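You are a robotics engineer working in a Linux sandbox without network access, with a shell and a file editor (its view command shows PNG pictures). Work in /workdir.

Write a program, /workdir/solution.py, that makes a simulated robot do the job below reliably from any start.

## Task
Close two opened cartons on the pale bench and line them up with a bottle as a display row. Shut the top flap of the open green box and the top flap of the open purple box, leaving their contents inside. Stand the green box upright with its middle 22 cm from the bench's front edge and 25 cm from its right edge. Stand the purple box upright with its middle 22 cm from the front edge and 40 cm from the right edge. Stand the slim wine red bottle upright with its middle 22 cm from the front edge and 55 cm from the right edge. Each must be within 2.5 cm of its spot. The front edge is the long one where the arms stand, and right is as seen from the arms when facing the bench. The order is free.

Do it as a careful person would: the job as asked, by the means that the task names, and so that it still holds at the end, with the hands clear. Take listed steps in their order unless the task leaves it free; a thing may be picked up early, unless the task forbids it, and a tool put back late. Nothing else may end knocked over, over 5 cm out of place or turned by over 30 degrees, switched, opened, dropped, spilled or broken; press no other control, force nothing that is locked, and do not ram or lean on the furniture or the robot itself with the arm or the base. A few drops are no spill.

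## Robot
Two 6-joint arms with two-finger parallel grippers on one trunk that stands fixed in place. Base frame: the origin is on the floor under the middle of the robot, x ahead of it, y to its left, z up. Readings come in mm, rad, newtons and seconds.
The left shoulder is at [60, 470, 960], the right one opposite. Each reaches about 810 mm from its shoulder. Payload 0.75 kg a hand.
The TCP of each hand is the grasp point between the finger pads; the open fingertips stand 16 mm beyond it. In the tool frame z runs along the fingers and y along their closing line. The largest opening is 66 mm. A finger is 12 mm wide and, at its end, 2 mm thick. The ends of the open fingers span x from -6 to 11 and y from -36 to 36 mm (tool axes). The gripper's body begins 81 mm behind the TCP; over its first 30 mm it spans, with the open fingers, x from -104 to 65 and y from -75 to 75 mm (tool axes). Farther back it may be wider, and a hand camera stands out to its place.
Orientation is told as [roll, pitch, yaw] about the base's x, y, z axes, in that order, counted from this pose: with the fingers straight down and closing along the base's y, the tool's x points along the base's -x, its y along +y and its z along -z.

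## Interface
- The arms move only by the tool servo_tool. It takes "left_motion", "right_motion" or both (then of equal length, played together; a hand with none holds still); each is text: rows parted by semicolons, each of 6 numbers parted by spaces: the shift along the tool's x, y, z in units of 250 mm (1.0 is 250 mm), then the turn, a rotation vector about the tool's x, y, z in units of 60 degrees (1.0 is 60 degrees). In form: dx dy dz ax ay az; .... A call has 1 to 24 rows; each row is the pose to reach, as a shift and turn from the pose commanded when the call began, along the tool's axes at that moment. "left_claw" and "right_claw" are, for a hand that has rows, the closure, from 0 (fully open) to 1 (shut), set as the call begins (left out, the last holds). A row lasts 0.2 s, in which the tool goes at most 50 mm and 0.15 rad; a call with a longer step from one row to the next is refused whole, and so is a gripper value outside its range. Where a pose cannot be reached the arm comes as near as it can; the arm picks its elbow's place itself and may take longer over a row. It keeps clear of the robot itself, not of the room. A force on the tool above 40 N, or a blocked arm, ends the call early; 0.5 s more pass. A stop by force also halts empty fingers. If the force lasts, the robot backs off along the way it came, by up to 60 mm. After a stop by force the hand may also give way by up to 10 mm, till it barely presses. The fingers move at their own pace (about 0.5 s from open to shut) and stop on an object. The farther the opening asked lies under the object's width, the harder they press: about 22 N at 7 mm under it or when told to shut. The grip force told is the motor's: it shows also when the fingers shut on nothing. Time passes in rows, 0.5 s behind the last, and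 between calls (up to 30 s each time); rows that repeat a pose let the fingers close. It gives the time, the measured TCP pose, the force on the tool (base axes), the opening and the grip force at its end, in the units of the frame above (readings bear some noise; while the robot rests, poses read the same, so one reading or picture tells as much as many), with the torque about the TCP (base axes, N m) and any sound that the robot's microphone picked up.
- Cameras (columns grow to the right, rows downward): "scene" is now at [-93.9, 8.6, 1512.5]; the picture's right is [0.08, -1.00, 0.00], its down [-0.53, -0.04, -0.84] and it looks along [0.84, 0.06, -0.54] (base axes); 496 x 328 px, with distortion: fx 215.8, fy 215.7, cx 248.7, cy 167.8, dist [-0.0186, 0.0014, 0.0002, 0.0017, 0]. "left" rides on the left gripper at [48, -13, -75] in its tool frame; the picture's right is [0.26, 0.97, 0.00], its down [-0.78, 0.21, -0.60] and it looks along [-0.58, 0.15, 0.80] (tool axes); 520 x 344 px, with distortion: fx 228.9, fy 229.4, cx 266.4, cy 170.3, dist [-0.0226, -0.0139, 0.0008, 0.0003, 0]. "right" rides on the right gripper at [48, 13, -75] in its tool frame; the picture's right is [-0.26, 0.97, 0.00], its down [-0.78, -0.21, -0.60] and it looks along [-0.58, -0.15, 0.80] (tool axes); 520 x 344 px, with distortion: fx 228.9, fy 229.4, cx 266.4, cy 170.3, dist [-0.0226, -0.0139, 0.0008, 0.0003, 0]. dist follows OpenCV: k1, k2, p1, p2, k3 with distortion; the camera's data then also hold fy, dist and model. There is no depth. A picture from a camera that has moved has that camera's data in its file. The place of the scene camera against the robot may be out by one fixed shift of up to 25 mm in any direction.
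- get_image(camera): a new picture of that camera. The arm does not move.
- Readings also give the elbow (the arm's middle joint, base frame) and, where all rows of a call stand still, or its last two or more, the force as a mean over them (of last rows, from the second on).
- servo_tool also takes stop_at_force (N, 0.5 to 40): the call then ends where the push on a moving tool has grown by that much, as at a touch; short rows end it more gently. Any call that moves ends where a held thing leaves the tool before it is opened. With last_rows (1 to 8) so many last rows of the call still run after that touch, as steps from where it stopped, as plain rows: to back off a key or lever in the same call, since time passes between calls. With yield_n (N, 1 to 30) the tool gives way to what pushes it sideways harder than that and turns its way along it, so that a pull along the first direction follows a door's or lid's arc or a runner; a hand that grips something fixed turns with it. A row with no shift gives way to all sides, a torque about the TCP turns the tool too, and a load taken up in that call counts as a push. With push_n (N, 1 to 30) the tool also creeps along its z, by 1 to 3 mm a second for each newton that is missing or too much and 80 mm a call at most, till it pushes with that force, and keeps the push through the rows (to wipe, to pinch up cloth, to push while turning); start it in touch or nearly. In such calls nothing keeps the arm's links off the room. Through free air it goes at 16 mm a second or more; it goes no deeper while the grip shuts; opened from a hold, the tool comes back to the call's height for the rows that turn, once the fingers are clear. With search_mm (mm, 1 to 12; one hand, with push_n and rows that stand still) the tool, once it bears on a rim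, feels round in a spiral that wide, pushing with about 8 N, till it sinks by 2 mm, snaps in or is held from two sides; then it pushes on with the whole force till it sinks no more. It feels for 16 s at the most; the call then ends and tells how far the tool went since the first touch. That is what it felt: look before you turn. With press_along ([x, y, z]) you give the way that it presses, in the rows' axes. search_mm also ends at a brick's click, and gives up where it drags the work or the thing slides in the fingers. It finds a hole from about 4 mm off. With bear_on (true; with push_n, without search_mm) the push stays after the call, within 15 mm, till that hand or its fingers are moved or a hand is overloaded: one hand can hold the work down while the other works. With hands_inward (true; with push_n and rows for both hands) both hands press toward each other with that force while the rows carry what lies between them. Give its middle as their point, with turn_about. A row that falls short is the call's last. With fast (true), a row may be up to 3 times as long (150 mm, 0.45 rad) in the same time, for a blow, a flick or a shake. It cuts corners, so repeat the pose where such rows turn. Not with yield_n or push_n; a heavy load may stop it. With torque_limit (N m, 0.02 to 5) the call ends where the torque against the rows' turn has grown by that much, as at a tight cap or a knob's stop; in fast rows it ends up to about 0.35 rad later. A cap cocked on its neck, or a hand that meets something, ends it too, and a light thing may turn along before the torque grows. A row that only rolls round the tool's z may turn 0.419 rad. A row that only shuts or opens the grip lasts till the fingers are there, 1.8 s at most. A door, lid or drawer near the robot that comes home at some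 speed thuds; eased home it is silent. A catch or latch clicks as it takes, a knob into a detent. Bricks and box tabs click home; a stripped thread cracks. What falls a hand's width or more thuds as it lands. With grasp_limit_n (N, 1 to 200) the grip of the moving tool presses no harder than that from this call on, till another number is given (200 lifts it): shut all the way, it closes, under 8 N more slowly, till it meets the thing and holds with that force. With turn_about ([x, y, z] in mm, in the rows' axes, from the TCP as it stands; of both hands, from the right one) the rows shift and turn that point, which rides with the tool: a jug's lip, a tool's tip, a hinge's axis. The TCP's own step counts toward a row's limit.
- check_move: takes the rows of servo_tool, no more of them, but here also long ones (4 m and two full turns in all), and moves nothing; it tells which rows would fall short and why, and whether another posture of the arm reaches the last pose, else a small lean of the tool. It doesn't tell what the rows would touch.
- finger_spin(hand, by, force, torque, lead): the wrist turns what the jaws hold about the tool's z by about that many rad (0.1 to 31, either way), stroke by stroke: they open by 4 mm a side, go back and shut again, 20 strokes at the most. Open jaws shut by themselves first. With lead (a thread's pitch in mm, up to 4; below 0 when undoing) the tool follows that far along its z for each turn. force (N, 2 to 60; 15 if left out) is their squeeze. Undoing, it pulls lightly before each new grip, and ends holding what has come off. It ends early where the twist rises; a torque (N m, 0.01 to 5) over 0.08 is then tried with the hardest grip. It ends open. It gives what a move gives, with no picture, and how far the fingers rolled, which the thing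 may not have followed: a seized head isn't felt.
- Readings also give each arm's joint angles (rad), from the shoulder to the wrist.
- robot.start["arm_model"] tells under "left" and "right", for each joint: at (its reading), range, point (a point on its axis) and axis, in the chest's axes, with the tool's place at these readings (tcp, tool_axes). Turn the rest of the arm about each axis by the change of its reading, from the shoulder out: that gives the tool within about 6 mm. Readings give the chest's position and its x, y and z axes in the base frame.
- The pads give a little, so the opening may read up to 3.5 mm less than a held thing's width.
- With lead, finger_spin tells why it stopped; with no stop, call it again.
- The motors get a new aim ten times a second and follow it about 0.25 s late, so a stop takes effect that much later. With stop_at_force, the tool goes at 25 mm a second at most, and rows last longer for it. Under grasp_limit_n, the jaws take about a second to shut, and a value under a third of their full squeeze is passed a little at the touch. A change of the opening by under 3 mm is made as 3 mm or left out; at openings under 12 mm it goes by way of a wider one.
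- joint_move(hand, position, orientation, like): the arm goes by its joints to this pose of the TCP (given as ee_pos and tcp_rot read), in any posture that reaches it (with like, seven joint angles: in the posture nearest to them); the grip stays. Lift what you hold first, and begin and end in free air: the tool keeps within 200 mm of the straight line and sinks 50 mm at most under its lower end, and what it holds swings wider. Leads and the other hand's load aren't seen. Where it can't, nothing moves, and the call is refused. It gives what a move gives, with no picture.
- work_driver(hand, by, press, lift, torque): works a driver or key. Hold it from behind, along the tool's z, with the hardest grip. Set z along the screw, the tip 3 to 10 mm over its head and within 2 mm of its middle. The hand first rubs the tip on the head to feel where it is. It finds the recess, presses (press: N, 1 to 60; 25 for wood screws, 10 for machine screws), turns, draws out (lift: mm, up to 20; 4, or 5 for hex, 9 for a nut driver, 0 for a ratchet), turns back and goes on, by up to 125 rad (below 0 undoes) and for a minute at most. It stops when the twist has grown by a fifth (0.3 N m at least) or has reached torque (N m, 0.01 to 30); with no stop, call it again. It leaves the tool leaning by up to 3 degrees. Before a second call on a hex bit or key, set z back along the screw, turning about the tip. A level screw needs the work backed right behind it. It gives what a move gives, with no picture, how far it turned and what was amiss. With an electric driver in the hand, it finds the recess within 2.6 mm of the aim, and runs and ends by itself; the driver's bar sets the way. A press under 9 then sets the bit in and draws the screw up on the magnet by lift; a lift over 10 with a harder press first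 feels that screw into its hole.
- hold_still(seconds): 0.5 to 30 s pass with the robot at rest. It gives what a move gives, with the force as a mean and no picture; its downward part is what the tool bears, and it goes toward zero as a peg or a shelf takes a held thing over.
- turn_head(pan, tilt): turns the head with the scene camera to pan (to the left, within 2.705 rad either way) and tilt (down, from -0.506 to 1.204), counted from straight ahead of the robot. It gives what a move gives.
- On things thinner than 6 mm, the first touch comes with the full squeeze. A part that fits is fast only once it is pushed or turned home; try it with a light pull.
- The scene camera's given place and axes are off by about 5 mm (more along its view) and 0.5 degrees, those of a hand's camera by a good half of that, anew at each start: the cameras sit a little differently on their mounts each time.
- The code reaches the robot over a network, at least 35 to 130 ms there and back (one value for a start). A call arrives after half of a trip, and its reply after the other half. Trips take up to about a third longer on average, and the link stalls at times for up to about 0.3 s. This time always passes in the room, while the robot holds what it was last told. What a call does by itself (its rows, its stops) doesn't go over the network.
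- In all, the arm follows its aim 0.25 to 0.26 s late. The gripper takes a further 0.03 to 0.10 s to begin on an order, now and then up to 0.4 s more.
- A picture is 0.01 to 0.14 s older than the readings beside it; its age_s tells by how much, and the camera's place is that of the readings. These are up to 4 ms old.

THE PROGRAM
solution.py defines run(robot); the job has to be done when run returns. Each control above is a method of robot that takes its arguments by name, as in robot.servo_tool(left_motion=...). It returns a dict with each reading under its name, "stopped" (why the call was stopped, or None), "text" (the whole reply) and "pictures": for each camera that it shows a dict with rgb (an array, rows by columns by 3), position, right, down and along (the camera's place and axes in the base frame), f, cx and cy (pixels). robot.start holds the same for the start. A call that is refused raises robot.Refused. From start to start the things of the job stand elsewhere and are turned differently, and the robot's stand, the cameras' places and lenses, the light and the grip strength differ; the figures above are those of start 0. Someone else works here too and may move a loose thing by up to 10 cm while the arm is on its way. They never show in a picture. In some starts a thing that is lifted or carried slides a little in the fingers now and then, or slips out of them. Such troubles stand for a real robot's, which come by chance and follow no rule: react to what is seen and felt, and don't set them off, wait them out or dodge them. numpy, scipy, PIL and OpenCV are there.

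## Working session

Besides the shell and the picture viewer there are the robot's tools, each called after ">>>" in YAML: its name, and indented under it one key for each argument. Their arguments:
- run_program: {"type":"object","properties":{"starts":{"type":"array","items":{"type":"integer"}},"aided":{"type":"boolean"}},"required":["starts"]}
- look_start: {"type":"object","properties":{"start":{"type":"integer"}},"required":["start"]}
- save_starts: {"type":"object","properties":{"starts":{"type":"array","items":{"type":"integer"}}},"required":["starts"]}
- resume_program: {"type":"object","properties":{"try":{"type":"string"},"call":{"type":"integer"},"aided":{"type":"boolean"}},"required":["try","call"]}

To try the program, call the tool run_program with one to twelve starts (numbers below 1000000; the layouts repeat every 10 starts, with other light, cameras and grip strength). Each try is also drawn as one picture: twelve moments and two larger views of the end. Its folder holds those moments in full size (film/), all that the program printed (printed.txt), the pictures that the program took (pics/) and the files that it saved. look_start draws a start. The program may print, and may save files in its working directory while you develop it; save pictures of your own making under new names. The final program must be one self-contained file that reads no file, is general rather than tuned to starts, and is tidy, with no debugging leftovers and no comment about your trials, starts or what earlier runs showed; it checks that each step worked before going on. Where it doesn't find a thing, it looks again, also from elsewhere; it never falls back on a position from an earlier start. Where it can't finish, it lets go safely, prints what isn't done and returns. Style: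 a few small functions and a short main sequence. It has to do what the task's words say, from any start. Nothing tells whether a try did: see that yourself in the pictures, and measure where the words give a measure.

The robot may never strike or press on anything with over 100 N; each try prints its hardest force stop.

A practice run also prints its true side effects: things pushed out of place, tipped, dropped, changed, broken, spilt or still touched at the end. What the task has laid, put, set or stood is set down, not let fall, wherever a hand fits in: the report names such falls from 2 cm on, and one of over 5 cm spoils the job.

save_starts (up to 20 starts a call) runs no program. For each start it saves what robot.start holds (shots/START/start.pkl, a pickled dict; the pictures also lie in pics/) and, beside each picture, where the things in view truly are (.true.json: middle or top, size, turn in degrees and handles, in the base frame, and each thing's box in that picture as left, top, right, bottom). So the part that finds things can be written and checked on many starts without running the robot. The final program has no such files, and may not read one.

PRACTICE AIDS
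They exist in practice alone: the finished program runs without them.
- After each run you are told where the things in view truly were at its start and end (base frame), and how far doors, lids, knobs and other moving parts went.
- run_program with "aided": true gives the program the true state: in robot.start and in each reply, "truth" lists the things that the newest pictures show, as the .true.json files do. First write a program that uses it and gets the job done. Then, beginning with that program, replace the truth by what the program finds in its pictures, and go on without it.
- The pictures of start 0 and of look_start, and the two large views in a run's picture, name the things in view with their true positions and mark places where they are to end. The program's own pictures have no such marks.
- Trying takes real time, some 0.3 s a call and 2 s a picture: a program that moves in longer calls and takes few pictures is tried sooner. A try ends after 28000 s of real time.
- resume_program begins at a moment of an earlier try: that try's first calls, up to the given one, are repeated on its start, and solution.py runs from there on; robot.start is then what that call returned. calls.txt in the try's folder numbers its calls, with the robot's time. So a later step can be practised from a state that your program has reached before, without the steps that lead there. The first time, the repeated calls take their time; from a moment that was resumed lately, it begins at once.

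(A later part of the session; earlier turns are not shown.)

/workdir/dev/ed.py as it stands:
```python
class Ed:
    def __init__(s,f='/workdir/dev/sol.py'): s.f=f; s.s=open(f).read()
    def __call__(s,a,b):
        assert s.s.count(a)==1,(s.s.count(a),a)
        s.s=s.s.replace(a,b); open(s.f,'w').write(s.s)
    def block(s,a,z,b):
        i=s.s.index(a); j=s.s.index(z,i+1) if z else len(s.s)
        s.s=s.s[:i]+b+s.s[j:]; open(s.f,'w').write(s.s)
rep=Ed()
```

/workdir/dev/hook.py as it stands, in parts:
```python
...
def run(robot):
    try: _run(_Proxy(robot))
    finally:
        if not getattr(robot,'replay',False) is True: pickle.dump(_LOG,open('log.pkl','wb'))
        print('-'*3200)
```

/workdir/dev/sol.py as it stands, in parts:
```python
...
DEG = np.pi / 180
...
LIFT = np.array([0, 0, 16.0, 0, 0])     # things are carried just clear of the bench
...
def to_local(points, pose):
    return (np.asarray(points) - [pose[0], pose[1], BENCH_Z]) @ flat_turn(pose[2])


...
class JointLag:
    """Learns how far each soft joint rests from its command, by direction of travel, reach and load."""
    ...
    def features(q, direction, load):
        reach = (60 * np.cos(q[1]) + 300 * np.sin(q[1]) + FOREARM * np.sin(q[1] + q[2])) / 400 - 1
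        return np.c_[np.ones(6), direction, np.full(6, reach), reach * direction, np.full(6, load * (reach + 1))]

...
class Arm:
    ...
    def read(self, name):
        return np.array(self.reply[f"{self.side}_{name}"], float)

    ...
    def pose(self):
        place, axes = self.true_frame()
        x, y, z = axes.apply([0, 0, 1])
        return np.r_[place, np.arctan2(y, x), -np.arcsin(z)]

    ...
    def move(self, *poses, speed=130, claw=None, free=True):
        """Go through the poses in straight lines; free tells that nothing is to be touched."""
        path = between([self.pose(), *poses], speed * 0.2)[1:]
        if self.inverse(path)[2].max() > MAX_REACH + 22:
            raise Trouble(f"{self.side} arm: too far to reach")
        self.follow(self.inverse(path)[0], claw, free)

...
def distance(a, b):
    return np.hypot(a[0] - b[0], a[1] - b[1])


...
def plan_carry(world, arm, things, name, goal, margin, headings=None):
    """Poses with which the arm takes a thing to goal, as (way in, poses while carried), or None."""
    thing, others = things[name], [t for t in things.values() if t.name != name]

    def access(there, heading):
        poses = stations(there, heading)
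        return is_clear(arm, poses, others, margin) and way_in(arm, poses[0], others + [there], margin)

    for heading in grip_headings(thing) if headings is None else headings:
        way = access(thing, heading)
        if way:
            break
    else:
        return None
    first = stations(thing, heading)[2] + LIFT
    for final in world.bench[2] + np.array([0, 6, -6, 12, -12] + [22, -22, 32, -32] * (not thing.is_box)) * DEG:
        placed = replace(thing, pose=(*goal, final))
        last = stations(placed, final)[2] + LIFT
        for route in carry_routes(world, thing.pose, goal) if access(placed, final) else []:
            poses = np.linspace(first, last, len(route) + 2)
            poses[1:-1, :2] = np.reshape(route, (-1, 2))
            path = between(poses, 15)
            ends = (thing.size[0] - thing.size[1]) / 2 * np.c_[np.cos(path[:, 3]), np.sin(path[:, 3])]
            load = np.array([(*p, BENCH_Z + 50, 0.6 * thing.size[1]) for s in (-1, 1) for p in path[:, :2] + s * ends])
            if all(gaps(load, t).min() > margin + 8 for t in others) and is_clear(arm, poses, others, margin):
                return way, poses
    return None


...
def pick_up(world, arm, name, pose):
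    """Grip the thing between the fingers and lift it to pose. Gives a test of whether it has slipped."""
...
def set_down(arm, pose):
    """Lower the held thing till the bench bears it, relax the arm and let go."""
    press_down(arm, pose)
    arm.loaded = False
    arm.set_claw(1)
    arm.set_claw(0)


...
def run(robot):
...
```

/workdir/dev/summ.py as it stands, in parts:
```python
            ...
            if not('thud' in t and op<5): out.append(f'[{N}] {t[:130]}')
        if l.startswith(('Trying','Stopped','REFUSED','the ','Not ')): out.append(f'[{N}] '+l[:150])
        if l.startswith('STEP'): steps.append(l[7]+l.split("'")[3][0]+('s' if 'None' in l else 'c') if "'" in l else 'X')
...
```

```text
truly, at the start (base frame, mm): locked wine red rinse bottle middle [423.0, 196.0, 987.0], turned 120.0 degrees; bench front strip top [420.0, 300.0, 860.0], turned -90.0 degrees; sage green hair oil box flap middle [457.0, 54.0, 1034.0], turned to 120.0 degrees (shut 0.0, open 160.0); plum shampoo box flap middle [437.0, -89.0, 1099.0], turned to 120.0 degrees (shut 0.0, open 160.0); plum shampoo box middle [437.0, -130.0, 966.0], turned 0.0 degrees; sage green hair oil box middle [457.0, 20.0, 936.0], turned 0.0 degrees; repair shampoo flask middle [437.0, -130.0, 964.0], turned 0.0 degrees
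truly, at the end (base frame, mm): locked wine red rinse bottle middle [515.0, 98.0, 987.0], turned 120.0 degrees; bench front strip top [420.0, 300.0, 860.0], turned -90.0 degrees; sage green hair oil box flap middle [510.0, -201.0, 1012.0], turned to -0.0 degrees (shut 0.0, open 160.0); plum shampoo box flap middle [516.0, -51.0, 1073.0], turned to -0.0 degrees (shut 0.0, open 160.0); plum shampoo box middle [516.0, -49.0, 966.0], turned 1.0 degrees; sage green hair oil box middle [510.0, -199.0, 936.0], turned 0.0 degrees
truly, parts that move: sage green hair oil box flap turns from 0 (shut) to 160 (open) degrees: 120 at the start, -0 to 120.1 on the way, -0 at the end; plum shampoo box flap turns from 0 (shut) to 160 (open) degrees: 120 at the start, -0 to 120 on the way, -0 at the end; check scale tare button slides from 0 (shut) to 2 (open) mm: -0 at the start, -0 to -0 on the way, -0 at the end; hair mask flip lid turns from 0 (shut) to 150 (open) degrees: -0 at the start, -0 to -0 on the way, -0 at the end; conditioner flip lid turns from 0 (shut) to 150 (open) degrees: -0 at the start, -0 to -0 on the way, -0 at the end; conditioner flip lid turns from 0 (shut) to 150 (open) degrees: -0 at the start, -0 to -0 on the way, -0 at the end; conditioner flip lid turns from 0 (shut) to 150 (open) degrees: -0 at the start, -0 to -0 on the way, -0 at the end; copper brown shampoo bottle pump slides from 0 (shut) to 8 (open) mm: -0 at the start, -0 to -0 on the way, -0 at the end
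------------------------------------------------------------------------------------------------------------------------------------------------------------------------------------------------------------------------------------------------------------------------------------------------------------------------------------------------------------------------------------------------------------------------------------------------------------------------------------------------------------------------------------------------------------------------------------------------------------------------------------------------------------------------------------------------------------------------------------------------------------------------------------------------------------------------------------------------------------------------------------------------------------------------------------------------------------------------------------------------------------------------------------------------------------------------------------------------------------------------------------------------------------------------------------------------------------------------------------------------------------------------------------------------------------------------------------------------------------------------------------------------------------------------------------------------------------------------------------------------------------------------------------------------------------------------------------------------------------------------------------------------------------------------------------------------------------------------------------------------------------------------------------------------------------------------------------------------------------------------------------------------------------------------------------------------------------------------------------------------------------------------------------------------------------------------------------------------------------------------------------------------------------------------------------------------------------------------------------------------------------------------------------------------------------------------------------------------------------------------------------------------------------------------------------------------------------------------------------------------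---------------------------------------------------------------------------------------------------

start 36: the program ran to its end; ended at 306 s after 188 calls; force stops 0; side effects: none; picture: runs/012_start36/film.png
truly, at the start (base frame, mm): locked wine red rinse bottle middle [376.0, 180.0, 987.0], turned 141.0 degrees; bench front strip top [370.0, 300.0, 860.0], turned -90.0 degrees; sage green hair oil box flap middle [389.0, 54.0, 1034.0], turned to 120.0 degrees (shut 0.0, open 160.0); plum shampoo box flap middle [369.0, -89.0, 1099.0], turned to 120.0 degrees (shut 0.0, open 160.0); plum shampoo box middle [369.0, -130.0, 966.0], turned 0.0 degrees; sage green hair oil box middle [389.0, 20.0, 936.0], turned 0.0 degrees; repair shampoo flask middle [369.0, -130.0, 964.0], turned 0.0 degrees; return slip card middle [575.0, 580.0, 860.0], turned -86.0 degrees
truly, at the end (base frame, mm): locked wine red rinse bottle middle [464.0, 101.0, 987.0], turned 119.0 degrees; bench front strip top [370.0, 300.0, 860.0], turned -90.0 degrees; sage green hair oil box flap middle [468.0, -198.0, 1012.0], turned to -0.0 degrees (shut 0.0, open 160.0); plum shampoo box flap middle [463.0, -52.0, 1073.0], turned to -0.0 degrees (shut 0.0, open 160.0); plum shampoo box middle [463.0, -50.0, 966.0], turned 0.0 degrees; sage green hair oil box middle [468.0, -196.0, 936.0], turned 1.0 degrees
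truly, parts that move: sage green hair oil box flap turns from 0 (shut) to 160 (open) degrees: 120 at the start, 0 to 120 on the way, -0 at the end; plum shampoo box flap turns from 0 (shut) to 160 (open) degrees: 120 at the start, -0 to 120 on the way, -0 at the end; hair mask flip lid turns from 0 (shut) to 150 (open) degrees: -0 at the start, -0 to -0 on the way, -0 at the end; check scale tare button slides from 0 (shut) to 2 (open) mm: -0 at the start, -0 to -0 on the way, -0 at the end; copper brown shampoo bottle pump slides from 0 (shut) to 8 (open) mm: -0 at the start, -0 to -0 on the way, -0 at the end; conditioner flip lid turns from 0 (shut) to 150 (open) degrees: -0 at the start, -0 to -0 on the way, -0 at the end; conditioner flip lid turns from 0 (shut) to 150 (open) degrees: -0 at the start, -0 to -0 on the way, -0 at the end; conditioner flip lid turns from 0 (shut) to 150 (open) degrees: -0 at the start, -0 to -0 on the way, -0 at the end
------------------------------------------------------------------------------------------------------------------------------------------------------------------------------------------------------------------------------------------------------------------------------------------------------------------------------------------------------------------------------------------------------------------------------------------------------------------------------------------------------------------------------------------------------------------------------------------------------------------------------------------------------------------------------------------------------------------------------------------------------------------------------------------------------------------------------------------------------------------------------------------------------------------------------------------------------------------------------------------------------------------------------------------------------------------------------------------------------------------------------------------------------------------------------------------------------------------------------------------------------------------------------------------------------------------------------------------------------------------------------------------------------------------------------------------------------------------------------------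---------------------------------------------------------------------------------------------------------------------------------------------------------------------------------------------------------------------------------------------------------------------------------------------------------------------------------------------------------------------------------------------------------------------------------------------------------------------------------------------------------------------------------------------------------------------------------------------------------------------------------------------------------------------------------------------------------------------------------------------------------------------------------------------------------------------------------------------------------------------------------------------------------------------------------------------------------------------------------------------------------------------------------------------------------------------------------------------------------------

start 37: the program ran to its end; ended at 285 s after 182 calls; force stops 0; side effects: none; picture: runs/012_start37/film.png
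truly, at the start (base frame, mm): locked wine red rinse bottle middle [479.0, 189.0, 987.0], turned -77.0 degrees; bench front strip top [470.0, 300.0, 860.0], turned -90.0 degrees; sage green hair oil box flap middle [402.0, 54.0, 1034.0], turned to 120.0 degrees (shut 0.0, open 160.0); plum shampoo box flap middle [382.0, -89.0, 1099.0], turned to 120.0 degrees (shut 0.0, open 160.0); plum shampoo box middle [382.0, -130.0, 966.0], turned 0.0 degrees; sage green hair oil box middle [402.0, 20.0, 936.0], turned 0.0 degrees; repair shampoo flask middle [382.0, -130.0, 964.0], turned 0.0 degrees
truly, at the end (base frame, mm): locked wine red rinse bottle middle [557.0, 94.0, 987.0], turned -99.0 degrees; bench front strip top [470.0, 300.0, 860.0], turned -90.0 degrees; sage green hair oil box flap middle [559.0, -203.0, 1012.0], turned to -0.0 degrees (shut 0.0, open 160.0); plum shampoo box flap middle [561.0, -49.0, 1073.0], turned to -0.0 degrees (shut 0.0, open 160.0); plum shampoo box middle [561.0, -47.0, 966.0], turned 0.0 degrees; sage green hair oil box middle [559.0, -201.0, 936.0], turned 0.0 degrees
truly, parts that move: sage green hair oil box flap turns from 0 (shut) to 160 (open) degrees: 120 at the start, -0 to 120 on the way, -0 at the end; plum shampoo box flap turns from 0 (shut) to 160 (open) degrees: 120 at the start, -0 to 120 on the way, -0 at the end; hair mask flip lid turns from 0 (shut) to 150 (open) degrees: -0 at the start, -0 to -0 on the way, -0 at the end; check scale tare button slides from 0 (shut) to 2 (open) mm: -0 at the start, -0 to -0 on the way, -0 at the end; conditioner flip lid turns from 0 (shut) to 150 (open) degrees: -0 at the start, -0 to -0 on the way, -0 at the end; conditioner flip lid turns from 0 (shut) to 150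 (open) degrees: -0 at the start, -0 to -0 on the way, -0 at the end; conditioner flip lid turns from 0 (shut) to 150 (open) degrees: -0 at the start, -0 to -0 on the way, -0 at the end; conditioner flip lid turns from 0 (shut) to 150 (open) degrees: -0 at the start, -0 to -0 on the way, -0 at the end
---------------------------------------------------------------------------------------------------------------------------------------------------------------------------------------------------------------------------------------------------------------------------------------------------------------------------------------------------------------------------------------------------------------------------------------------------------------------------------------------------------------------------------------------------------------------------------------------------------------------------------------------------------------------------------------------------------------------------------------------------------------------------------------------------------------------------------------------------------------------------------------------------------------------------------------------------------------------------------------------------------------------------------------------------------------------------------------------------------------------------------------------------------------------------------------------------------------------------------------------------------------------------------------------------------------------------------------------------------------------------------------------------------------------------------------------------------------------------------------------------------------------------------------------------------------------------------------------------------------------------------------------------------------------------------------------------------------------------------------------------------------------------------------------------------------------------------------------------------------------------------------------------------------------------------------------------------------------------------------------------------------------------------------------------------------------------------------------------------------------------------------------------------------------------------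------------------------------------------------------------------------------------------------------------------------------------------------------------------------------------------------------------------------------------------------------------------------------------------------------------------------------------------------------------------------------------------------------------------

start 38: the program ran to its end; ended at 287 s after 181 calls; force stops 0; side effects: none; picture: runs/012_start38/film.png
truly, at the start (base frame, mm): locked wine red rinse bottle middle [510.0, 242.0, 987.0], turned -106.0 degrees; bench front strip top [420.0, 350.0, 860.0], turned -90.0 degrees; sage green hair oil box flap middle [461.0, 104.0, 1034.0], turned to 120.0 degrees (shut 0.0, open 160.0); plum shampoo box flap middle [441.0, -39.0, 1099.0], turned to 120.0 degrees (shut 0.0, open 160.0); plum shampoo box middle [441.0, -80.0, 966.0], turned 0.0 degrees; sage green hair oil box middle [461.0, 70.0, 936.0], turned 0.0 degrees; check scale tare button middle [604.0, 355.0, 879.0], slid to -0.0 (shut 0.0, open 2.0)
truly, at the end (base frame, mm): locked wine red rinse bottle middle [506.0, 147.0, 987.0], turned -106.0 degrees; bench front strip top [420.0, 350.0, 860.0], turned -90.0 degrees; sage green hair oil box flap middle [511.0, -153.0, 1012.0], turned to -0.0 degrees (shut 0.0, open 160.0); plum shampoo box flap middle [509.0, -1.0, 1073.0], turned to -0.0 degrees (shut 0.0, open 160.0); plum shampoo box middle [509.0, 1.0, 966.0], turned 0.0 degrees; sage green hair oil box middle [512.0, -151.0, 936.0], turned -5.0 degrees
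truly, parts that move: sage green hair oil box flap turns from 0 (shut) to 160 (open) degrees: 120 at the start, -0 to 120 on the way, -0 at the end; plum shampoo box flap turns from 0 (shut) to 160 (open) degrees: 120 at the start, -0 to 120 on the way, -0 at the end; check scale tare button slides from 0 (shut) to 2 (open) mm: -0 at the start, -0 to -0 on the way, -0 at the end; hair mask flip lid turns from 0 (shut) to 150 (open) degrees: -0 at the start, -0 to -0 on the way, -0 at the end; conditioner flip lid turns from 0 (shut) to 150 (open) degrees: -0 at the start, -0 to -0 on the way, -0 at the end; slate blue tester bottle pump slides from 0 (shut) to 8 (open) mm: -0 at the start, -0 to -0 on the way, -0 at the end; copper brown shampoo bottle pump slides from 0 (shut) to 8 (open) mm: -0 at the start, -0 to -0 on the way, -0 at the end
-----------------------------------------------------------------------------------------------------------------------------------------------------------------------------------------------------------------------------------------------------------------------------------------------------------------------------------------------------------------------------------------------------------------------------------------------------------------------------------------------------------------------------------------------------------------------------------------------------------------------------------------------------------------------------------------------------------------------------------------------------------------------------------------------------------------------------------------------------------------------------------------------------------------------------------------------------------------------------------------------------------------------------------------------------------------------------------------------------------------------------------------------------------------------------------------------------------------------------------------------------------------------------------------------------------------------------------------------------------------------------------------------------------------------------------------------------------------------------------------------------------------------------------------------------------------------------------------------------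----------------------------------------------------------------------------------------------------------------------------------------------------------------------------------------------------------------------------------------------------------------------------------------------------------------------------------------------------------------------------------------------------------------------------------------------------------------------------------------------------------------------------------------------------------------------------------------------------------------------------------------------------------------------------------------------------------------------------------------------------------------------------------------------------------------------------------------------------------------------------------------------------------------------------------------------------------------------------------------------

start 39: the program ran to its end; ended at 293 s after 190 calls; force stops 0; side effects: none; picture: runs/012_start39/film.png
truly, at the start (base frame, mm): locked wine red rinse bottle middle [437.0, 179.0, 987.0], turned 4.0 degrees; bench front strip top [470.0, 300.0, 860.0], turned -90.0 degrees; sage green hair oil box flap middle [513.0, 54.0, 1034.0], turned to 120.0 degrees (shut 0.0, open 160.0); plum shampoo box flap middle [493.0, -89.0, 1099.0], turned to 120.0 degrees (shut 0.0, open 160.0); plum shampoo box middle [493.0, -130.0, 966.0], turned 0.0 degrees; sage green hair oil box middle [513.0, 20.0, 936.0], turned 0.0 degrees; repair shampoo flask middle [493.0, -130.0, 964.0], turned 0.0 degrees
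truly, at the end (base frame, mm): locked wine red rinse bottle middle [562.0, 92.0, 987.0], turned 5.0 degrees; bench front strip top [470.0, 300.0, 860.0], turned -90.0 degrees; sage green hair oil box flap middle [560.0, -198.0, 1012.0], turned to -0.0 degrees (shut 0.0, open 160.0); plum shampoo box flap middle [561.0, -52.0, 1073.0], turned to -0.0 degrees (shut 0.0, open 160.0); plum shampoo box middle [561.0, -50.0, 966.0], turned 0.0 degrees; sage green hair oil box middle [560.0, -196.0, 936.0], turned 1.0 degrees
truly, parts that move: sage green hair oil box flap turns from 0 (shut) to 160 (open) degrees: 120 at the start, -0 to 120 on the way, -0 at the end; plum shampoo box flap turns from 0 (shut) to 160 (open) degrees: 120 at the start, -0 to 120 on the way, -0 at the end; check scale tare button slides from 0 (shut) to 2 (open) mm: -0 at the start, -0 to -0 on the way, -0 at the end; hair mask flip lid turns from 0 (shut) to 150 (open) degrees: -0 at the start, -0 to -0 on the way, -0 at the end; conditioner flip lid turns from 0 (shut) to 150 (open) degrees: -0 at the start, -0 to -0 on the way, -0 at the end; copper brown shampoo bottle pump slides from 0 (shut) to 8 (open) mm: -0 at the start, -0 to -0 on the way, -0 at the end
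------------------------------------------------------------------------------------------------------------------------------------------------------------------------------------------------------------------------------------------------------------------------------------------------------------------------------------------------------------------------------------------------------------------------------------------------------------------------------------------------------------------------------------------------------------------------------------------------------------------------------------------------------------------------------------------------------------------------------------------------------------------------------------------------------------------------------------------------------------------------------------------------------------------------------------------------------------------------------------------------------------------------------------------------------------------------------------------------------------------------------------------------------------------------------------------------------------------------------------------------------------------------------------------------------------------------------------------------------------------------------------------------------------------------------------------------------------------------------------------------------------------------------------------------------------------------------------------------------------------------------------------------------------------------------------------------------------------------------------------------------------------------------------------------------------------------------------------------------------------------------------------------------------------------------------------------------------------------------------------------------------------------------------------------------------------------------------------------------------------------------------------------------------------------------------------------------------------------------------------------------------------------------------------------------------------------------------------------------------------------------------------------------------------------------------------------------------------------------------------------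---------------------------------------------------------------------------------------------------
```

```bash
cd /workdir/dev && export OMP_NUM_THREADS=1 && sed -i "s/'the ','Not '/'the ','The ','Not '/" summ.py && python3 summ.py ../runs/012* | cut -c1-200
```

```text
../runs/012_start20 rps rgc rgs rpc rgc lbc maxerr [ 3.  3. 10.  1.  1.] F 32 miss [ 4.  5.  6. 28.] {'p': 0.93, 'g': 0.82, 'b': 0.69} z 19.0 OK
../runs/012_start30 lgc lgs lbc rps rgc rpc rgc maxerr [ 4.  3. 18.  1.  2.] F 31 miss [3. 5. 5. 9.] {'g': 0.75, 'b': 0.58, 'p': 0.9} z 18.0 OK
      [190] slide g [  3.  -4. -21.] tilt 4 z 0
      [191] The green box has slid in the fingers; gripping it anew.
      [200] slide g [  1.   1. -21.] tilt 3 z 0
      [201] The green box has slid in the fingers; gripping it anew.
../runs/012_start31 lgs rps lbc rpc rgc rpc maxerr [2. 2. 9. 1. 1.] F 21 miss [ 3.  6. 12. 38.] {'g': 0.82, 'p': 0.94, 'b': 0.73} z 23.0 OK
../runs/012_start32 lgs rps lbc rpc rgc rpc maxerr [ 3.  3. 11.  1.  1.] F 30 miss [ 3.  4. 15. 30.] {'g': 0.77, 'p': 0.88, 'b': 0.72} z 25.0 OK
../runs/012_start33 lgs rps lbc rpc rgc rpc maxerr [ 3.  4. 14.  1.  2.] F 24 miss [ 3.  3. 15. 29.] {'g': 0.74, 'p': 0.9, 'b': 0.71} z 24.0 OK
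      [55] slide b [-1.  0. -7.] tilt 0 z 1
      [56] slide b [  1.   0. -11.] tilt 0 z 0
      [57] The bottle has slid in the fingers; gripping it anew.
../runs/012_start34 rps rgc rgs rpc rgc lbc maxerr [3. 4. 8. 1. 1.] F 27 miss [ 6. 10. 13. 34.] {'p': 0.87, 'g': 0.78, 'b': 0.74} z 18.0 OK
../runs/012_start35 rps rpc rgc rgs rpc lbc maxerr [ 4.  4. 15.  0.  3.] F 25 miss [ 3.  4. 19. 19.] {'p': 0.89, 'g': 0.79, 'b': 0.67} z 26.0 OK
      [49] slide p [ 1.  0. -7.] tilt 1 z 0
      [127] slide p [ 10.  -1. -17.] tilt 1 z 0
      [128] The purple box has slid in the fingers; gripping it anew.
../runs/012_start36 lgs rps lbc rpc rgc rpc maxerr [ 3.  3. 22.  1.  2.] F 22 miss [ 2.  3.  8. 14.] {'g': 0.84, 'p': 0.89, 'b': 0.68} z 23.0 OK
      [120] The green box has slid in the fingers; gripping it anew.
../runs/012_start37 lgs rps lbc rpc rgc rpc maxerr [ 4.  4. 10.  1.  1.] F 22 miss [ 4.  5.  5. 24.] {'g': 0.79, 'p': 0.94, 'b': 0.68} z 24.0 OK
../runs/012_start38 lgs rps rpc rgc rpc lbc maxerr [ 3.  4. 11.  1.  1.] F 26 miss [ 3.  3.  6. 28.] {'g': 0.71, 'p': 0.89, 'b': 0.72} z 25.0 OK
../runs/012_start39 rps rpc rgc rgs rpc lbc maxerr [ 3.  3. 25.  1.  2.] F 29 miss [ 5.  5.  7. 10.] {'p': 0.87, 'g': 0.79, 'b': 0.69} z 22.0 OK
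      [73] slide g [  1.   4. -27.] tilt 5 z 0
      [74] The green box has slid in the fingers; gripping it anew.
      [75] slide g [ 0. -1.  1.] tilt 5 z 0
      [82] slide g [0. 1. 0.] tilt 6 z 22
      [83] slide g [ 0. -2.  0.] tilt 6 z 19
      [85] slide g [-1.  0.  0.] tilt 6 z 17
../runs/012_start5 rps rpc rgc rgs rpc lbc maxerr [ 2.  3. 10.  1.  1.] F 25 miss [ 3.  5. 18. 22.] {'p': 0.88, 'g': 0.79, 'b': 0.65} z 24.0 OK
```

```bash
cd /workdir/runs && show(){ awk -v a="\\\\[$2\\\\]" -v b="\\\\[$3\\\\]" '$0~a{f=1} $0~b{f=0} f' $1/printed.txt | grep -v 'err \[' | cut -c1-130; echo; }; show 012_start39 66 94; show 012_start36 116 130; show 012_start30 186 212; show 012_start35 46 56
```

```text
  [66] servo r t=120 [500  33 978] F=29/2 o=66
  [67] servo r t=122 [500  33 979] F=2/-1 o=44 |g[513,21,0,0,1]
  [68] get_i right
  [69] servo r t=123 [ 500   32 1001] F=11/-11 o=43 |g[514,19,0,22,1]
  [70] get_i scene
  [71] servo r t=124 [ 500   30 1001] F=5/0 o=43 |g[513,19,0,22,1]
  [72] get_i right
  [73] servo r t=127 [ 507   -8 1006] F=26/-4 o=44 |gflap 116 |g[521,-15,3,0,5]
  [74] get_i right
The green box has slid in the fingers; gripping it anew.
  [75] servo r t=129 [ 509  -10 1005] F=10/9 o=44 |g[523,-18,3,0,5]
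  [76] servo r t=131 [ 509   -9 1004] F=17/14 o=44 |g[523,-18,3,0,4]
  [77] servo r t=132 [ 509   -9 1004] F=16/-1 o=44
  [78] servo r t=134 [ 509   -9 1004] F=13/0 o=66 |gflap 112 |g[523,-12,3,0,0]
  [79] servo r t=136 [508 -10 975] F=7/4 o=66 |g[523,-13,3,0,1]
  [80] servo r t=138 [508 -10 975] F=4/-0 o=44 |g[523,-20,3,0,6]
  [81] get_i right
  [82] servo r t=139 [509 -12 997] F=11/-11 o=44 |g[524,-21,2,22,6]
  [83] servo r t=141 [517 -55 994] F=24/-7 o=44 |g[532,-66,2,19,6]
  [84] get_i right
  [85] servo r t=142 [526 -99 992] F=24/-9 o=44 |g[540,-110,2,17,6]
  [86] get_i right
  [87] servo r t=144 [ 536 -143  992] F=19/-8 o=44 |g[549,-156,1,17,4]
  [88] get_i right
  [89] servo r t=146 [ 545 -187  990] F=21/-8 o=44 |g[558,-200,1,16,4]
  [90] get_i right
  [91] servo r t=148 [ 546 -188  981] F=6/5 o=44 |g[560,-201,0,7,4]
  [92] servo r t=149 [ 546 -187  974] F=7/6 o=44 |g[559,-200,1,0,4]
  [93] servo r t=150 [ 546 -186  973] F=9/9 o=44 |g[560,-200,0,0,3]

  [116] get_i right
  [117] servo r t=210 [ 388   16 1001] F=17/-6 o=43 |g[394,22,0,1,1]
  [118] get_i scene
  [119] servo r t=211 [ 388   15 1000] F=11/4 o=43 |g[394,21,0,0,1]
  [120] get_i right
The green box has slid in the fingers; gripping it anew.
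  [121] servo r t=214 [ 389   16 1000] F=10/10 o=43 |g[395,21,0,0,1]
  [122] servo r t=215 [389  17 999] F=15/13 o=43 |g[395,22,0,0,0]
  [123] servo r t=217 [389  17 999] F=13/-0 o=43
  [124] servo r t=219 [389  17 999] F=3/-2 o=66
  [125] servo r t=221 [387  16 972] F=15/3 o=66
  [126] servo r t=223 [387  16 972] F=6/-0 o=43 |g[395,21,0,0,1]
  [127] get_i right
  [128] servo r t=224 [387  15 994] F=11/-11 o=43 |g[396,20,0,23,1]
  [129] servo r t=226 [402 -28 994] F=22/-7 o=43 |g[410,-23,0,22,1]

  [186] servo r t=304 [ 559 -300  991] F=12/-12 o=43 |g[561,-301,-2,16,0]
  [187] get_i scene
  [188] servo r t=305 [ 560 -301  993] F=14/0 o=43 |g[562,-302,-2,17,1]
  [189] get_i right
  [190] servo r t=307 [ 559 -252  997] F=15/4 o=44 |g[564,-257,-2,0,4]
  [191] get_i right
The green box has slid in the fingers; gripping it anew.
  [192] servo r t=309 [ 559 -251  996] F=10/10 o=44 |g[564,-255,-1,0,4]
  [193] servo r t=311 [ 560 -250  996] F=18/18 o=44 |g[565,-254,0,0,4]
  [194] servo r t=312 [ 560 -249  996] F=4/-2 o=44
  [195] servo r t=314 [ 560 -249  996] F=3/0 o=66 |g[565,-260,0,0,0]
  [196] servo r t=316 [ 557 -250  973] F=5/3 o=66
  [197] servo r t=318 [ 556 -250  973] F=9/-0 o=44 |g[565,-253,0,0,4]
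  [198] get_i right
  [199] servo r t=320 [ 556 -251  988] F=11/-11 o=44 |g[564,-254,0,16,4]
  [200] servo r t=322 [ 553 -200  993] F=15/2 o=44 |g[562,-202,0,0,3]
  [201] get_i right
The green box has slid in the fingers; gripping it anew.
  [202] servo r t=324 [ 555 -200  993] F=12/12 o=44 |g[563,-201,1,0,2]
  [203] servo r t=325 [ 557 -200  993] F=16/15 o=44 |g[564,-201,1,0,2]
  [204] servo r t=327 [ 557 -200  993] F=6/-2 o=43 |g[565,-202,1,0,2]
  [205] servo r t=329 [ 558 -200  993] F=2/1 o=66 |g[563,-203,1,0,0]
  [206] servo r t=330 [ 555 -201  974] F=5/4 o=66
  [207] servo r t=332 [ 555 -201  975] F=5/1 o=43 |g[563,-201,1,0,1]
  [208] get_i right
  [209] servo r t=334 [ 554 -200  988] F=11/-11 o=43 |g[562,-200,0,14,1]
  [210] servo r t=336 [ 552 -149  992] F=18/0 o=43 |g[560,-149,1,18,1]
  [211] get_i right

  [46] get_i right
  [47] servo r t=84 [ 502 -347 1027] F=20/-10 o=52 |p[508,-348,0,13,0]
  [48] get_i right
  [49] servo r t=86 [ 503 -348 1021] F=6/6 o=52 |p[510,-349,0,0,1]
  [50] servo r t=87 [ 505 -348 1020] F=12/11 o=52 |p[511,-349,0,0,1]
  [51] servo r t=88 [ 505 -347 1019] F=15/14 o=52 |p[511,-348,0,0,1]
  [52] servo r t=90 [ 505 -348 1020] F=5/-5 o=52 |p[511,-349,0,0,1]
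  [53] servo r t=92 [ 505 -348 1020] F=4/-4 o=66 |p[512,-349,0,0,0]
  [54] servo r t=94 [ 440 -348 1022] F=16/-4 o=66
  [55] servo r t=96 [ 394 -348 1093] F=10/-9 o=66
```

```bash
cd /workdir/dev && export OMP_NUM_THREADS=1 && cat > t26.py <<'EOF'
"""replay, recording what JointLag.learn is given"""
import sys,pickle,io,contextlib,types
import numpy as np
for d in sys.argv[1:]:
    L=pickle.load(open(d+'/log.pkl','rb'))
    src=open(d+'/solution.py').read().split('# ======== development')[0]
    m=types.ModuleType('m'); sys.modules['m']=m; exec(src,m.__dict__)
    out=[]; cur=[None]
    class Fake:
        Refused=ZeroDivisionError; start=L[0][2]; n=0
        def __getattr__(s,name):
            def f(**kw):
                s.n+=1; assert L[s.n][0]==name; return L[s.n][2]
            return f
    f0=m.JointLag.learn
    def learn(s,c,b,a,load): out.append((id(s),c,b,a,s.direction.copy(),load and cur[0])); f0(s,c,b,a,load)
    m.JointLag.learn=learn
    c0=m.carry
    def carry(w,a,n,g): cur[0]=n; c0(w,a,n,g)
    m.carry=carry
    with contextlib.redirect_stdout(io.StringIO()): m.run(Fake())
    pickle.dump(out,open(d+'/lag.pkl','wb'))
EOF
(python3 t26.py ../runs/012_start3[0-3] & python3 t26.py ../runs/012_start3[4-8]; wait)
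cat > t27.py <<'EOF'
from sol import *
import pickle,glob
np.set_printoptions(precision=1,suppress=True,linewidth=200)
D=[pickle.load(open(f,'rb')) for f in sorted(glob.glob('../runs/012*/lag.pkl'))]
def ev(W,w0,sd):
    E={}; fin=[]
    for out in D:
        lags={}; last={}
        for i,c,b,a,dr,n in out:
            if i not in lags:
                l=lags[i]=JointLag(); l.weights[:,4]=w0; l.cover[:,4,4]=sd**2
            l=lags[i]; l.direction=dr; load=W[n[0]] if n else 0
            miss=c-a-(l.weights*l.features(a,dr,load)).sum(1)
            if n: E.setdefault((n[0],last.get(i)!=n),[]).append(miss*1000)
            last[i]=n; l.learn(c,b,a,load)
        fin+=[l.weights[:,4]*1000 for l in lags.values()]
    for k in sorted(E): print('  ',k,np.mean(E[k],0),np.std(E[k],0))
    print('  final',np.mean(fin,0))
ev(dict(g=1,p=1,b=1),[0,-.01,0,0,0,0],.005)
ev(dict(g=.2,p=.6,b=.45),[0,-.04,-.012,0,-.008,0],.008)
EOF
python3 t27.py
```

```text
   ('b', False) [ 0.7  3.  -1.2  5.9  1.7 -3.9] [2.3 3.6 3.5 6.8 3.7 7.2]
   ('b', True) [-0.2 -6.5 -2.7  9.8  0.9 -3.3] [3.3 4.5 3.8 5.4 2.9 5.5]
   ('g', False) [ 0.6  4.3 -1.2  2.6  0.9 -1. ] [2.3 4.3 4.7 7.7 4.5 7.1]
   ('g', True) [ 0.   6.8  3.9  4.8 -2.3 -0.1] [1.8 5.6 3.5 8.2 5.2 4.1]
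   ('p', False) [-0.5  0.5 -1.3 -5.4  1.1  1.8] [2.1 5.3 3.3 7.  5.3 6.2]
   ('p', True) [ -0.3  -8.9  -3.  -10.4   3.1   2.4] [1.5 2.7 1.4 6.6 4.1 5.8]
  final [ 0.1 -9.3 -2.5 -0.6  2.3 -0.8]
   ('b', False) [ 0.6  6.7  0.2  7.   3.4 -4.2] [2.3 3.5 3.5 6.5 3.9 7.1]
   ('b', True) [-0.2  0.3  1.8  9.9  3.9 -3.2] [3.2 4.4 3.9 5.4 3.2 5.5]
   ('g', False) [ 0.5  0.8 -1.2 -0.9  1.6 -0.6] [2.3 3.1 4.3 6.1 4.3 6.9]
   ('g', True) [-0.4 -2.6  3.6 -2.   0.1  0.8] [1.2 3.3 3.6 4.8 4.3 3.6]
   ('p', False) [-0.4  3.9 -0.5 -4.   1.6  1.5] [2.2 5.3 3.3 7.5 5.8 6.2]
   ('p', True) [-0.3  1.7  1.5 -8.8  5.3  2. ] [1.7 3.6 3.5 7.7 2.9 5.9]
  final [  0.2 -27.9  -8.6  -3.2   2.8  -1. ]
```

```bash
cd /workdir/dev && export OMP_NUM_THREADS=1 && python3 - <<'EOF'
import pickle,glob,numpy as np
for f in sorted(glob.glob('../runs/0*/log.pkl')):
    first={}; mv={}; st=set()
    for k,(n,kw,r) in enumerate(pickle.load(open(f,'rb'))):
        if not r: continue
        T=r.get('truth') or []; T=T['things'] if isinstance(T,dict) else T
        names=[t['name'] for t in T]
        for t in T:
            p=t.get('centre') or t.get('top')
            if p is None: continue
            if any(s in t['name'] for s in('plum shampoo box','sage green hair oil box','wine red rinse')):
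                first.setdefault(t['name'],[np.array(p)])
                if k<12 and 'flap' not in t['name'] and np.linalg.norm(first[t['name']][0]-p)>5: mv[t['name']]=k
                continue
            if names.count(t['name'])>1: st.add(t['name'])
            L=first.setdefault(t['name'],[np.array(p)])
            d=np.linalg.norm(L[0]-p)
            if 10<d: mv.setdefault(t['name'],(k,round(d)))
    mv={k:v for k,v in mv.items() if k not in st and 'flask' not in k}
    if mv: print(f[8:20],mv)
EOF
python3 - <<'EOF'
from ed import rep
rep('''    grip: float             # height''','''    weight: float           # kg
    grip: float             # height''')
rep("152.3), 112","152.3), 0.2, 112"); rep("213.5), 155","213.5), 0.6, 155"); rep("255.0), 150","255.0), 0.45, 150")
rep('''        self.weights[1] = -0.019, 0.017, -0.022, 0.006, -0.010
''','''        self.weights[1] = -0.019, 0.017, -0.022, 0.006, -0.034
        self.weights[2, 4] = -0.009
''')
rep("0.005, 0.002, 0.005]) ** 2","0.005, 0.002, 0.008]) ** 2")
rep("self.lag, self.loaded, self.mount = JointLag(), False, None","self.lag, self.load, self.mount = JointLag(), 0.0, None")
rep("arm.loaded = True","arm.load = thing.weight")
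rep.s=rep.s.replace("arm.loaded = False","arm.load = 0.0").replace(".loaded",".load")
rep('''        for pose in path:
            arm.move(pose, speed=60)
            if slipped():
                print(f"The {name} has slid in the fingers; gripping it anew.")
                set_down(arm, pose - LIFT)
                arm.move(pose - LIFT, speed=30, free=False)
                slipped = pick_up(world, arm, name, pose)
''','''        for last, pose in zip([path[0], *path], path):
            arm.move(pose, speed=60)
            if slipped():
                print(f"The {name} has slid in the fingers; gripping it anew.")
                over_foot = pose + 0.12 * (last - pose)     # a foot that touches the bench trails behind
                set_down(arm, over_foot - LIFT)
                arm.move(over_foot - LIFT, speed=30, free=False)
                slipped = pick_up(world, arm, name, over_foot)
''')
EOF
grep -n "load\b" sol.py | head -30; sed -i 's/\.loaded/.load/g' harvest.py draw.py
```

```text
362:    """Learns how far each soft joint rests from its command, by direction of travel, reach and load."""
372:    def features(q, direction, load):
374:        return np.c_[np.ones(6), direction, np.full(6, reach), reach * direction, np.full(6, load * (reach + 1))]
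376:    def command(self, start, path, load):
383:            commands.append(q + (self.weights * self.features(q, self.direction, load)).sum(1))
386:    def learn(self, command, before, after, load):
388:        for j, f in enumerate(self.features(after, self.direction, load)):
406:        self.lag, self.load, self.mount = JointLag(), 0.0, None
508:        commands = self.lag.command(before, np.vstack([path, path[-1:]]), self.load)
511:            self.lag.learn(commands[-1], before, self.joints(), self.load)
594:        if arm.load:
739:            load = np.array([(*p, BENCH_Z + 50, 0.6 * thing.size[1]) for s in (-1, 1) for p in path[:, :2] + s * ends])
740:            if all(gaps(load, t).min() > margin + 8 for t in others) and is_clear(arm, poses, others, margin):
861:    arm.load = thing.weight
870:    arm.load = 0.0
902:    if arm.load and arm.read("opening") > 20:
904:    arm.load = 0.0Traceback (most recent call last):
  File "<stdin>", line 6, in <module>
AttributeError: 'tuple' object has no attribute 'get'
```

```bash
cd /workdir/dev && export OMP_NUM_THREADS=1 && python3 - <<'EOF'
import pickle,glob,numpy as np
for f in sorted(glob.glob('../runs/0*/log.pkl')):
    if f[8:11]<'006': continue
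    first={}; mv={}; st=set()
    for k,(n,kw,r) in enumerate(pickle.load(open(f,'rb'))):
        if not r: continue
        T=r.get('truth') or []; T=T['things'] if isinstance(T,dict) else T
        names=[t['name'] for t in T]
        for t in T:
            p=t.get('centre') or t.get('top')
            if p is None: continue
            if any(s in t['name'] for s in('plum shampoo box','sage green hair oil box','wine red rinse')):
                first.setdefault(t['name'],[np.array(p)])
                if k<12 and 'flap' not in t['name'] and np.linalg.norm(first[t['name']][0]-p)>5: mv[t['name']]=k
                continue
            if names.count(t['name'])>1: st.add(t['name'])
            L=first.setdefault(t['name'],[np.array(p)])
            d=np.linalg.norm(L[0]-p)
            if 10<d: mv.setdefault(t['name'],(k,round(d)))
    mv={k:v for k,v in mv.items() if k not in st and 'flask' not in k}
    if mv: print(f[8:20],mv)
print(len(first),st)
EOF
```

```text
Traceback (most recent call last):
  File "<stdin>", line 7, in <module>
AttributeError: 'tuple' object has no attribute 'get'
```

```bash
cd /workdir/dev && export OMP_NUM_THREADS=1 && cat > t28.py <<'EOF'
import pickle,glob,numpy as np
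for f in sorted(glob.glob('../runs/0*/log.pkl')):
    if f[8:11]<'008': continue
    first={}; mv={}; st=set()
    for k,(n,kw,r) in enumerate(pickle.load(open(f,'rb'))):
        if not isinstance(r,dict): continue
        T=r.get('truth') or []; T=T['things'] if isinstance(T,dict) else T
        names=[t['name'] for t in T]
        for t in T:
            p=t.get('centre') or t.get('top')
            if p is None: continue
            if any(s in t['name'] for s in('plum shampoo box','sage green hair oil box','wine red rinse')):
                first.setdefault(t['name'],[np.array(p)])
                if k<12 and 'flap' not in t['name'] and np.linalg.norm(first[t['name']][0]-p)>5: mv[t['name']]=k
                continue
            if names.count(t['name'])>1: st.add(t['name'])
            L=first.setdefault(t['name'],[np.array(p)])
            d=np.linalg.norm(L[0]-p)
            if 10<d: mv.setdefault(t['name'],(k,round(d)))
    mv={k:v for k,v in mv.items() if k not in st and 'flask' not in k}
    if mv: print(f[8:20],mv)
print(len(first),st)
EOF
python3 t28.py
```

```text
011_start28/ {'conditioner flip lid': (76, 86)}
012_start30/ {'conditioner flip lid': (191, 86)}
012_start38/ {'conditioner flip lid': (100, 86)}
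19 {'orange conditioner tube', 'sample pot lid', 'sample pot'}
```

```bash
cd /workdir/dev && export OMP_NUM_THREADS=1 && cat > exp2.py <<'EOF'

_TW=[0.0]; _K=[0]; _do=do_step
def do_step(world,arm,name,goal,way):
    rng=np.random.default_rng(int(abs(world.bench[0])*1000)+_K[0]); _K[0]+=1
    if _K[0] in(1,4,7):
        things,last=dict(world.things),world.last_survey; t=things[name]
        for _ in range(40):
            d=rng.uniform(20,100); an=rng.uniform(0,2*np.pi); p=(t.pose[0]+d*np.cos(an),t.pose[1]+d*np.sin(an)); _TW[0]=rng.uniform(-25,25)*DEG
            u=to_local([*p,0],world.bench)
            if not(55<u[0]<250 and u[1]>55 and all(distance(p,o.pose)>80 for o in things.values() if o is not t)): continue
            plan=plan_carry(world,arm,things,name,p,12)
            if plan:
                print('Not real: MOVING',name,round(d),round(an/DEG),round(_TW[0]/DEG))
                _do(world,arm,name,p,plan[0]); break
        _TW[0]=0.0; world.things,world.last_survey=things,last
    _do(world,arm,name,goal,way)
EOF
sed 's/for final in world.bench\[2\]/for final in _TW[0] + world.bench[2]/' sol.py | cat - exp2.py hook.py > ../solution.py; sed -i "s/print('-'\*3200)/print(' '*3200)/" hook.py ../solution.py; python3 -c "import sys; sys.path.insert(0,'..'); import solution"
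```

```text
(no output)
```

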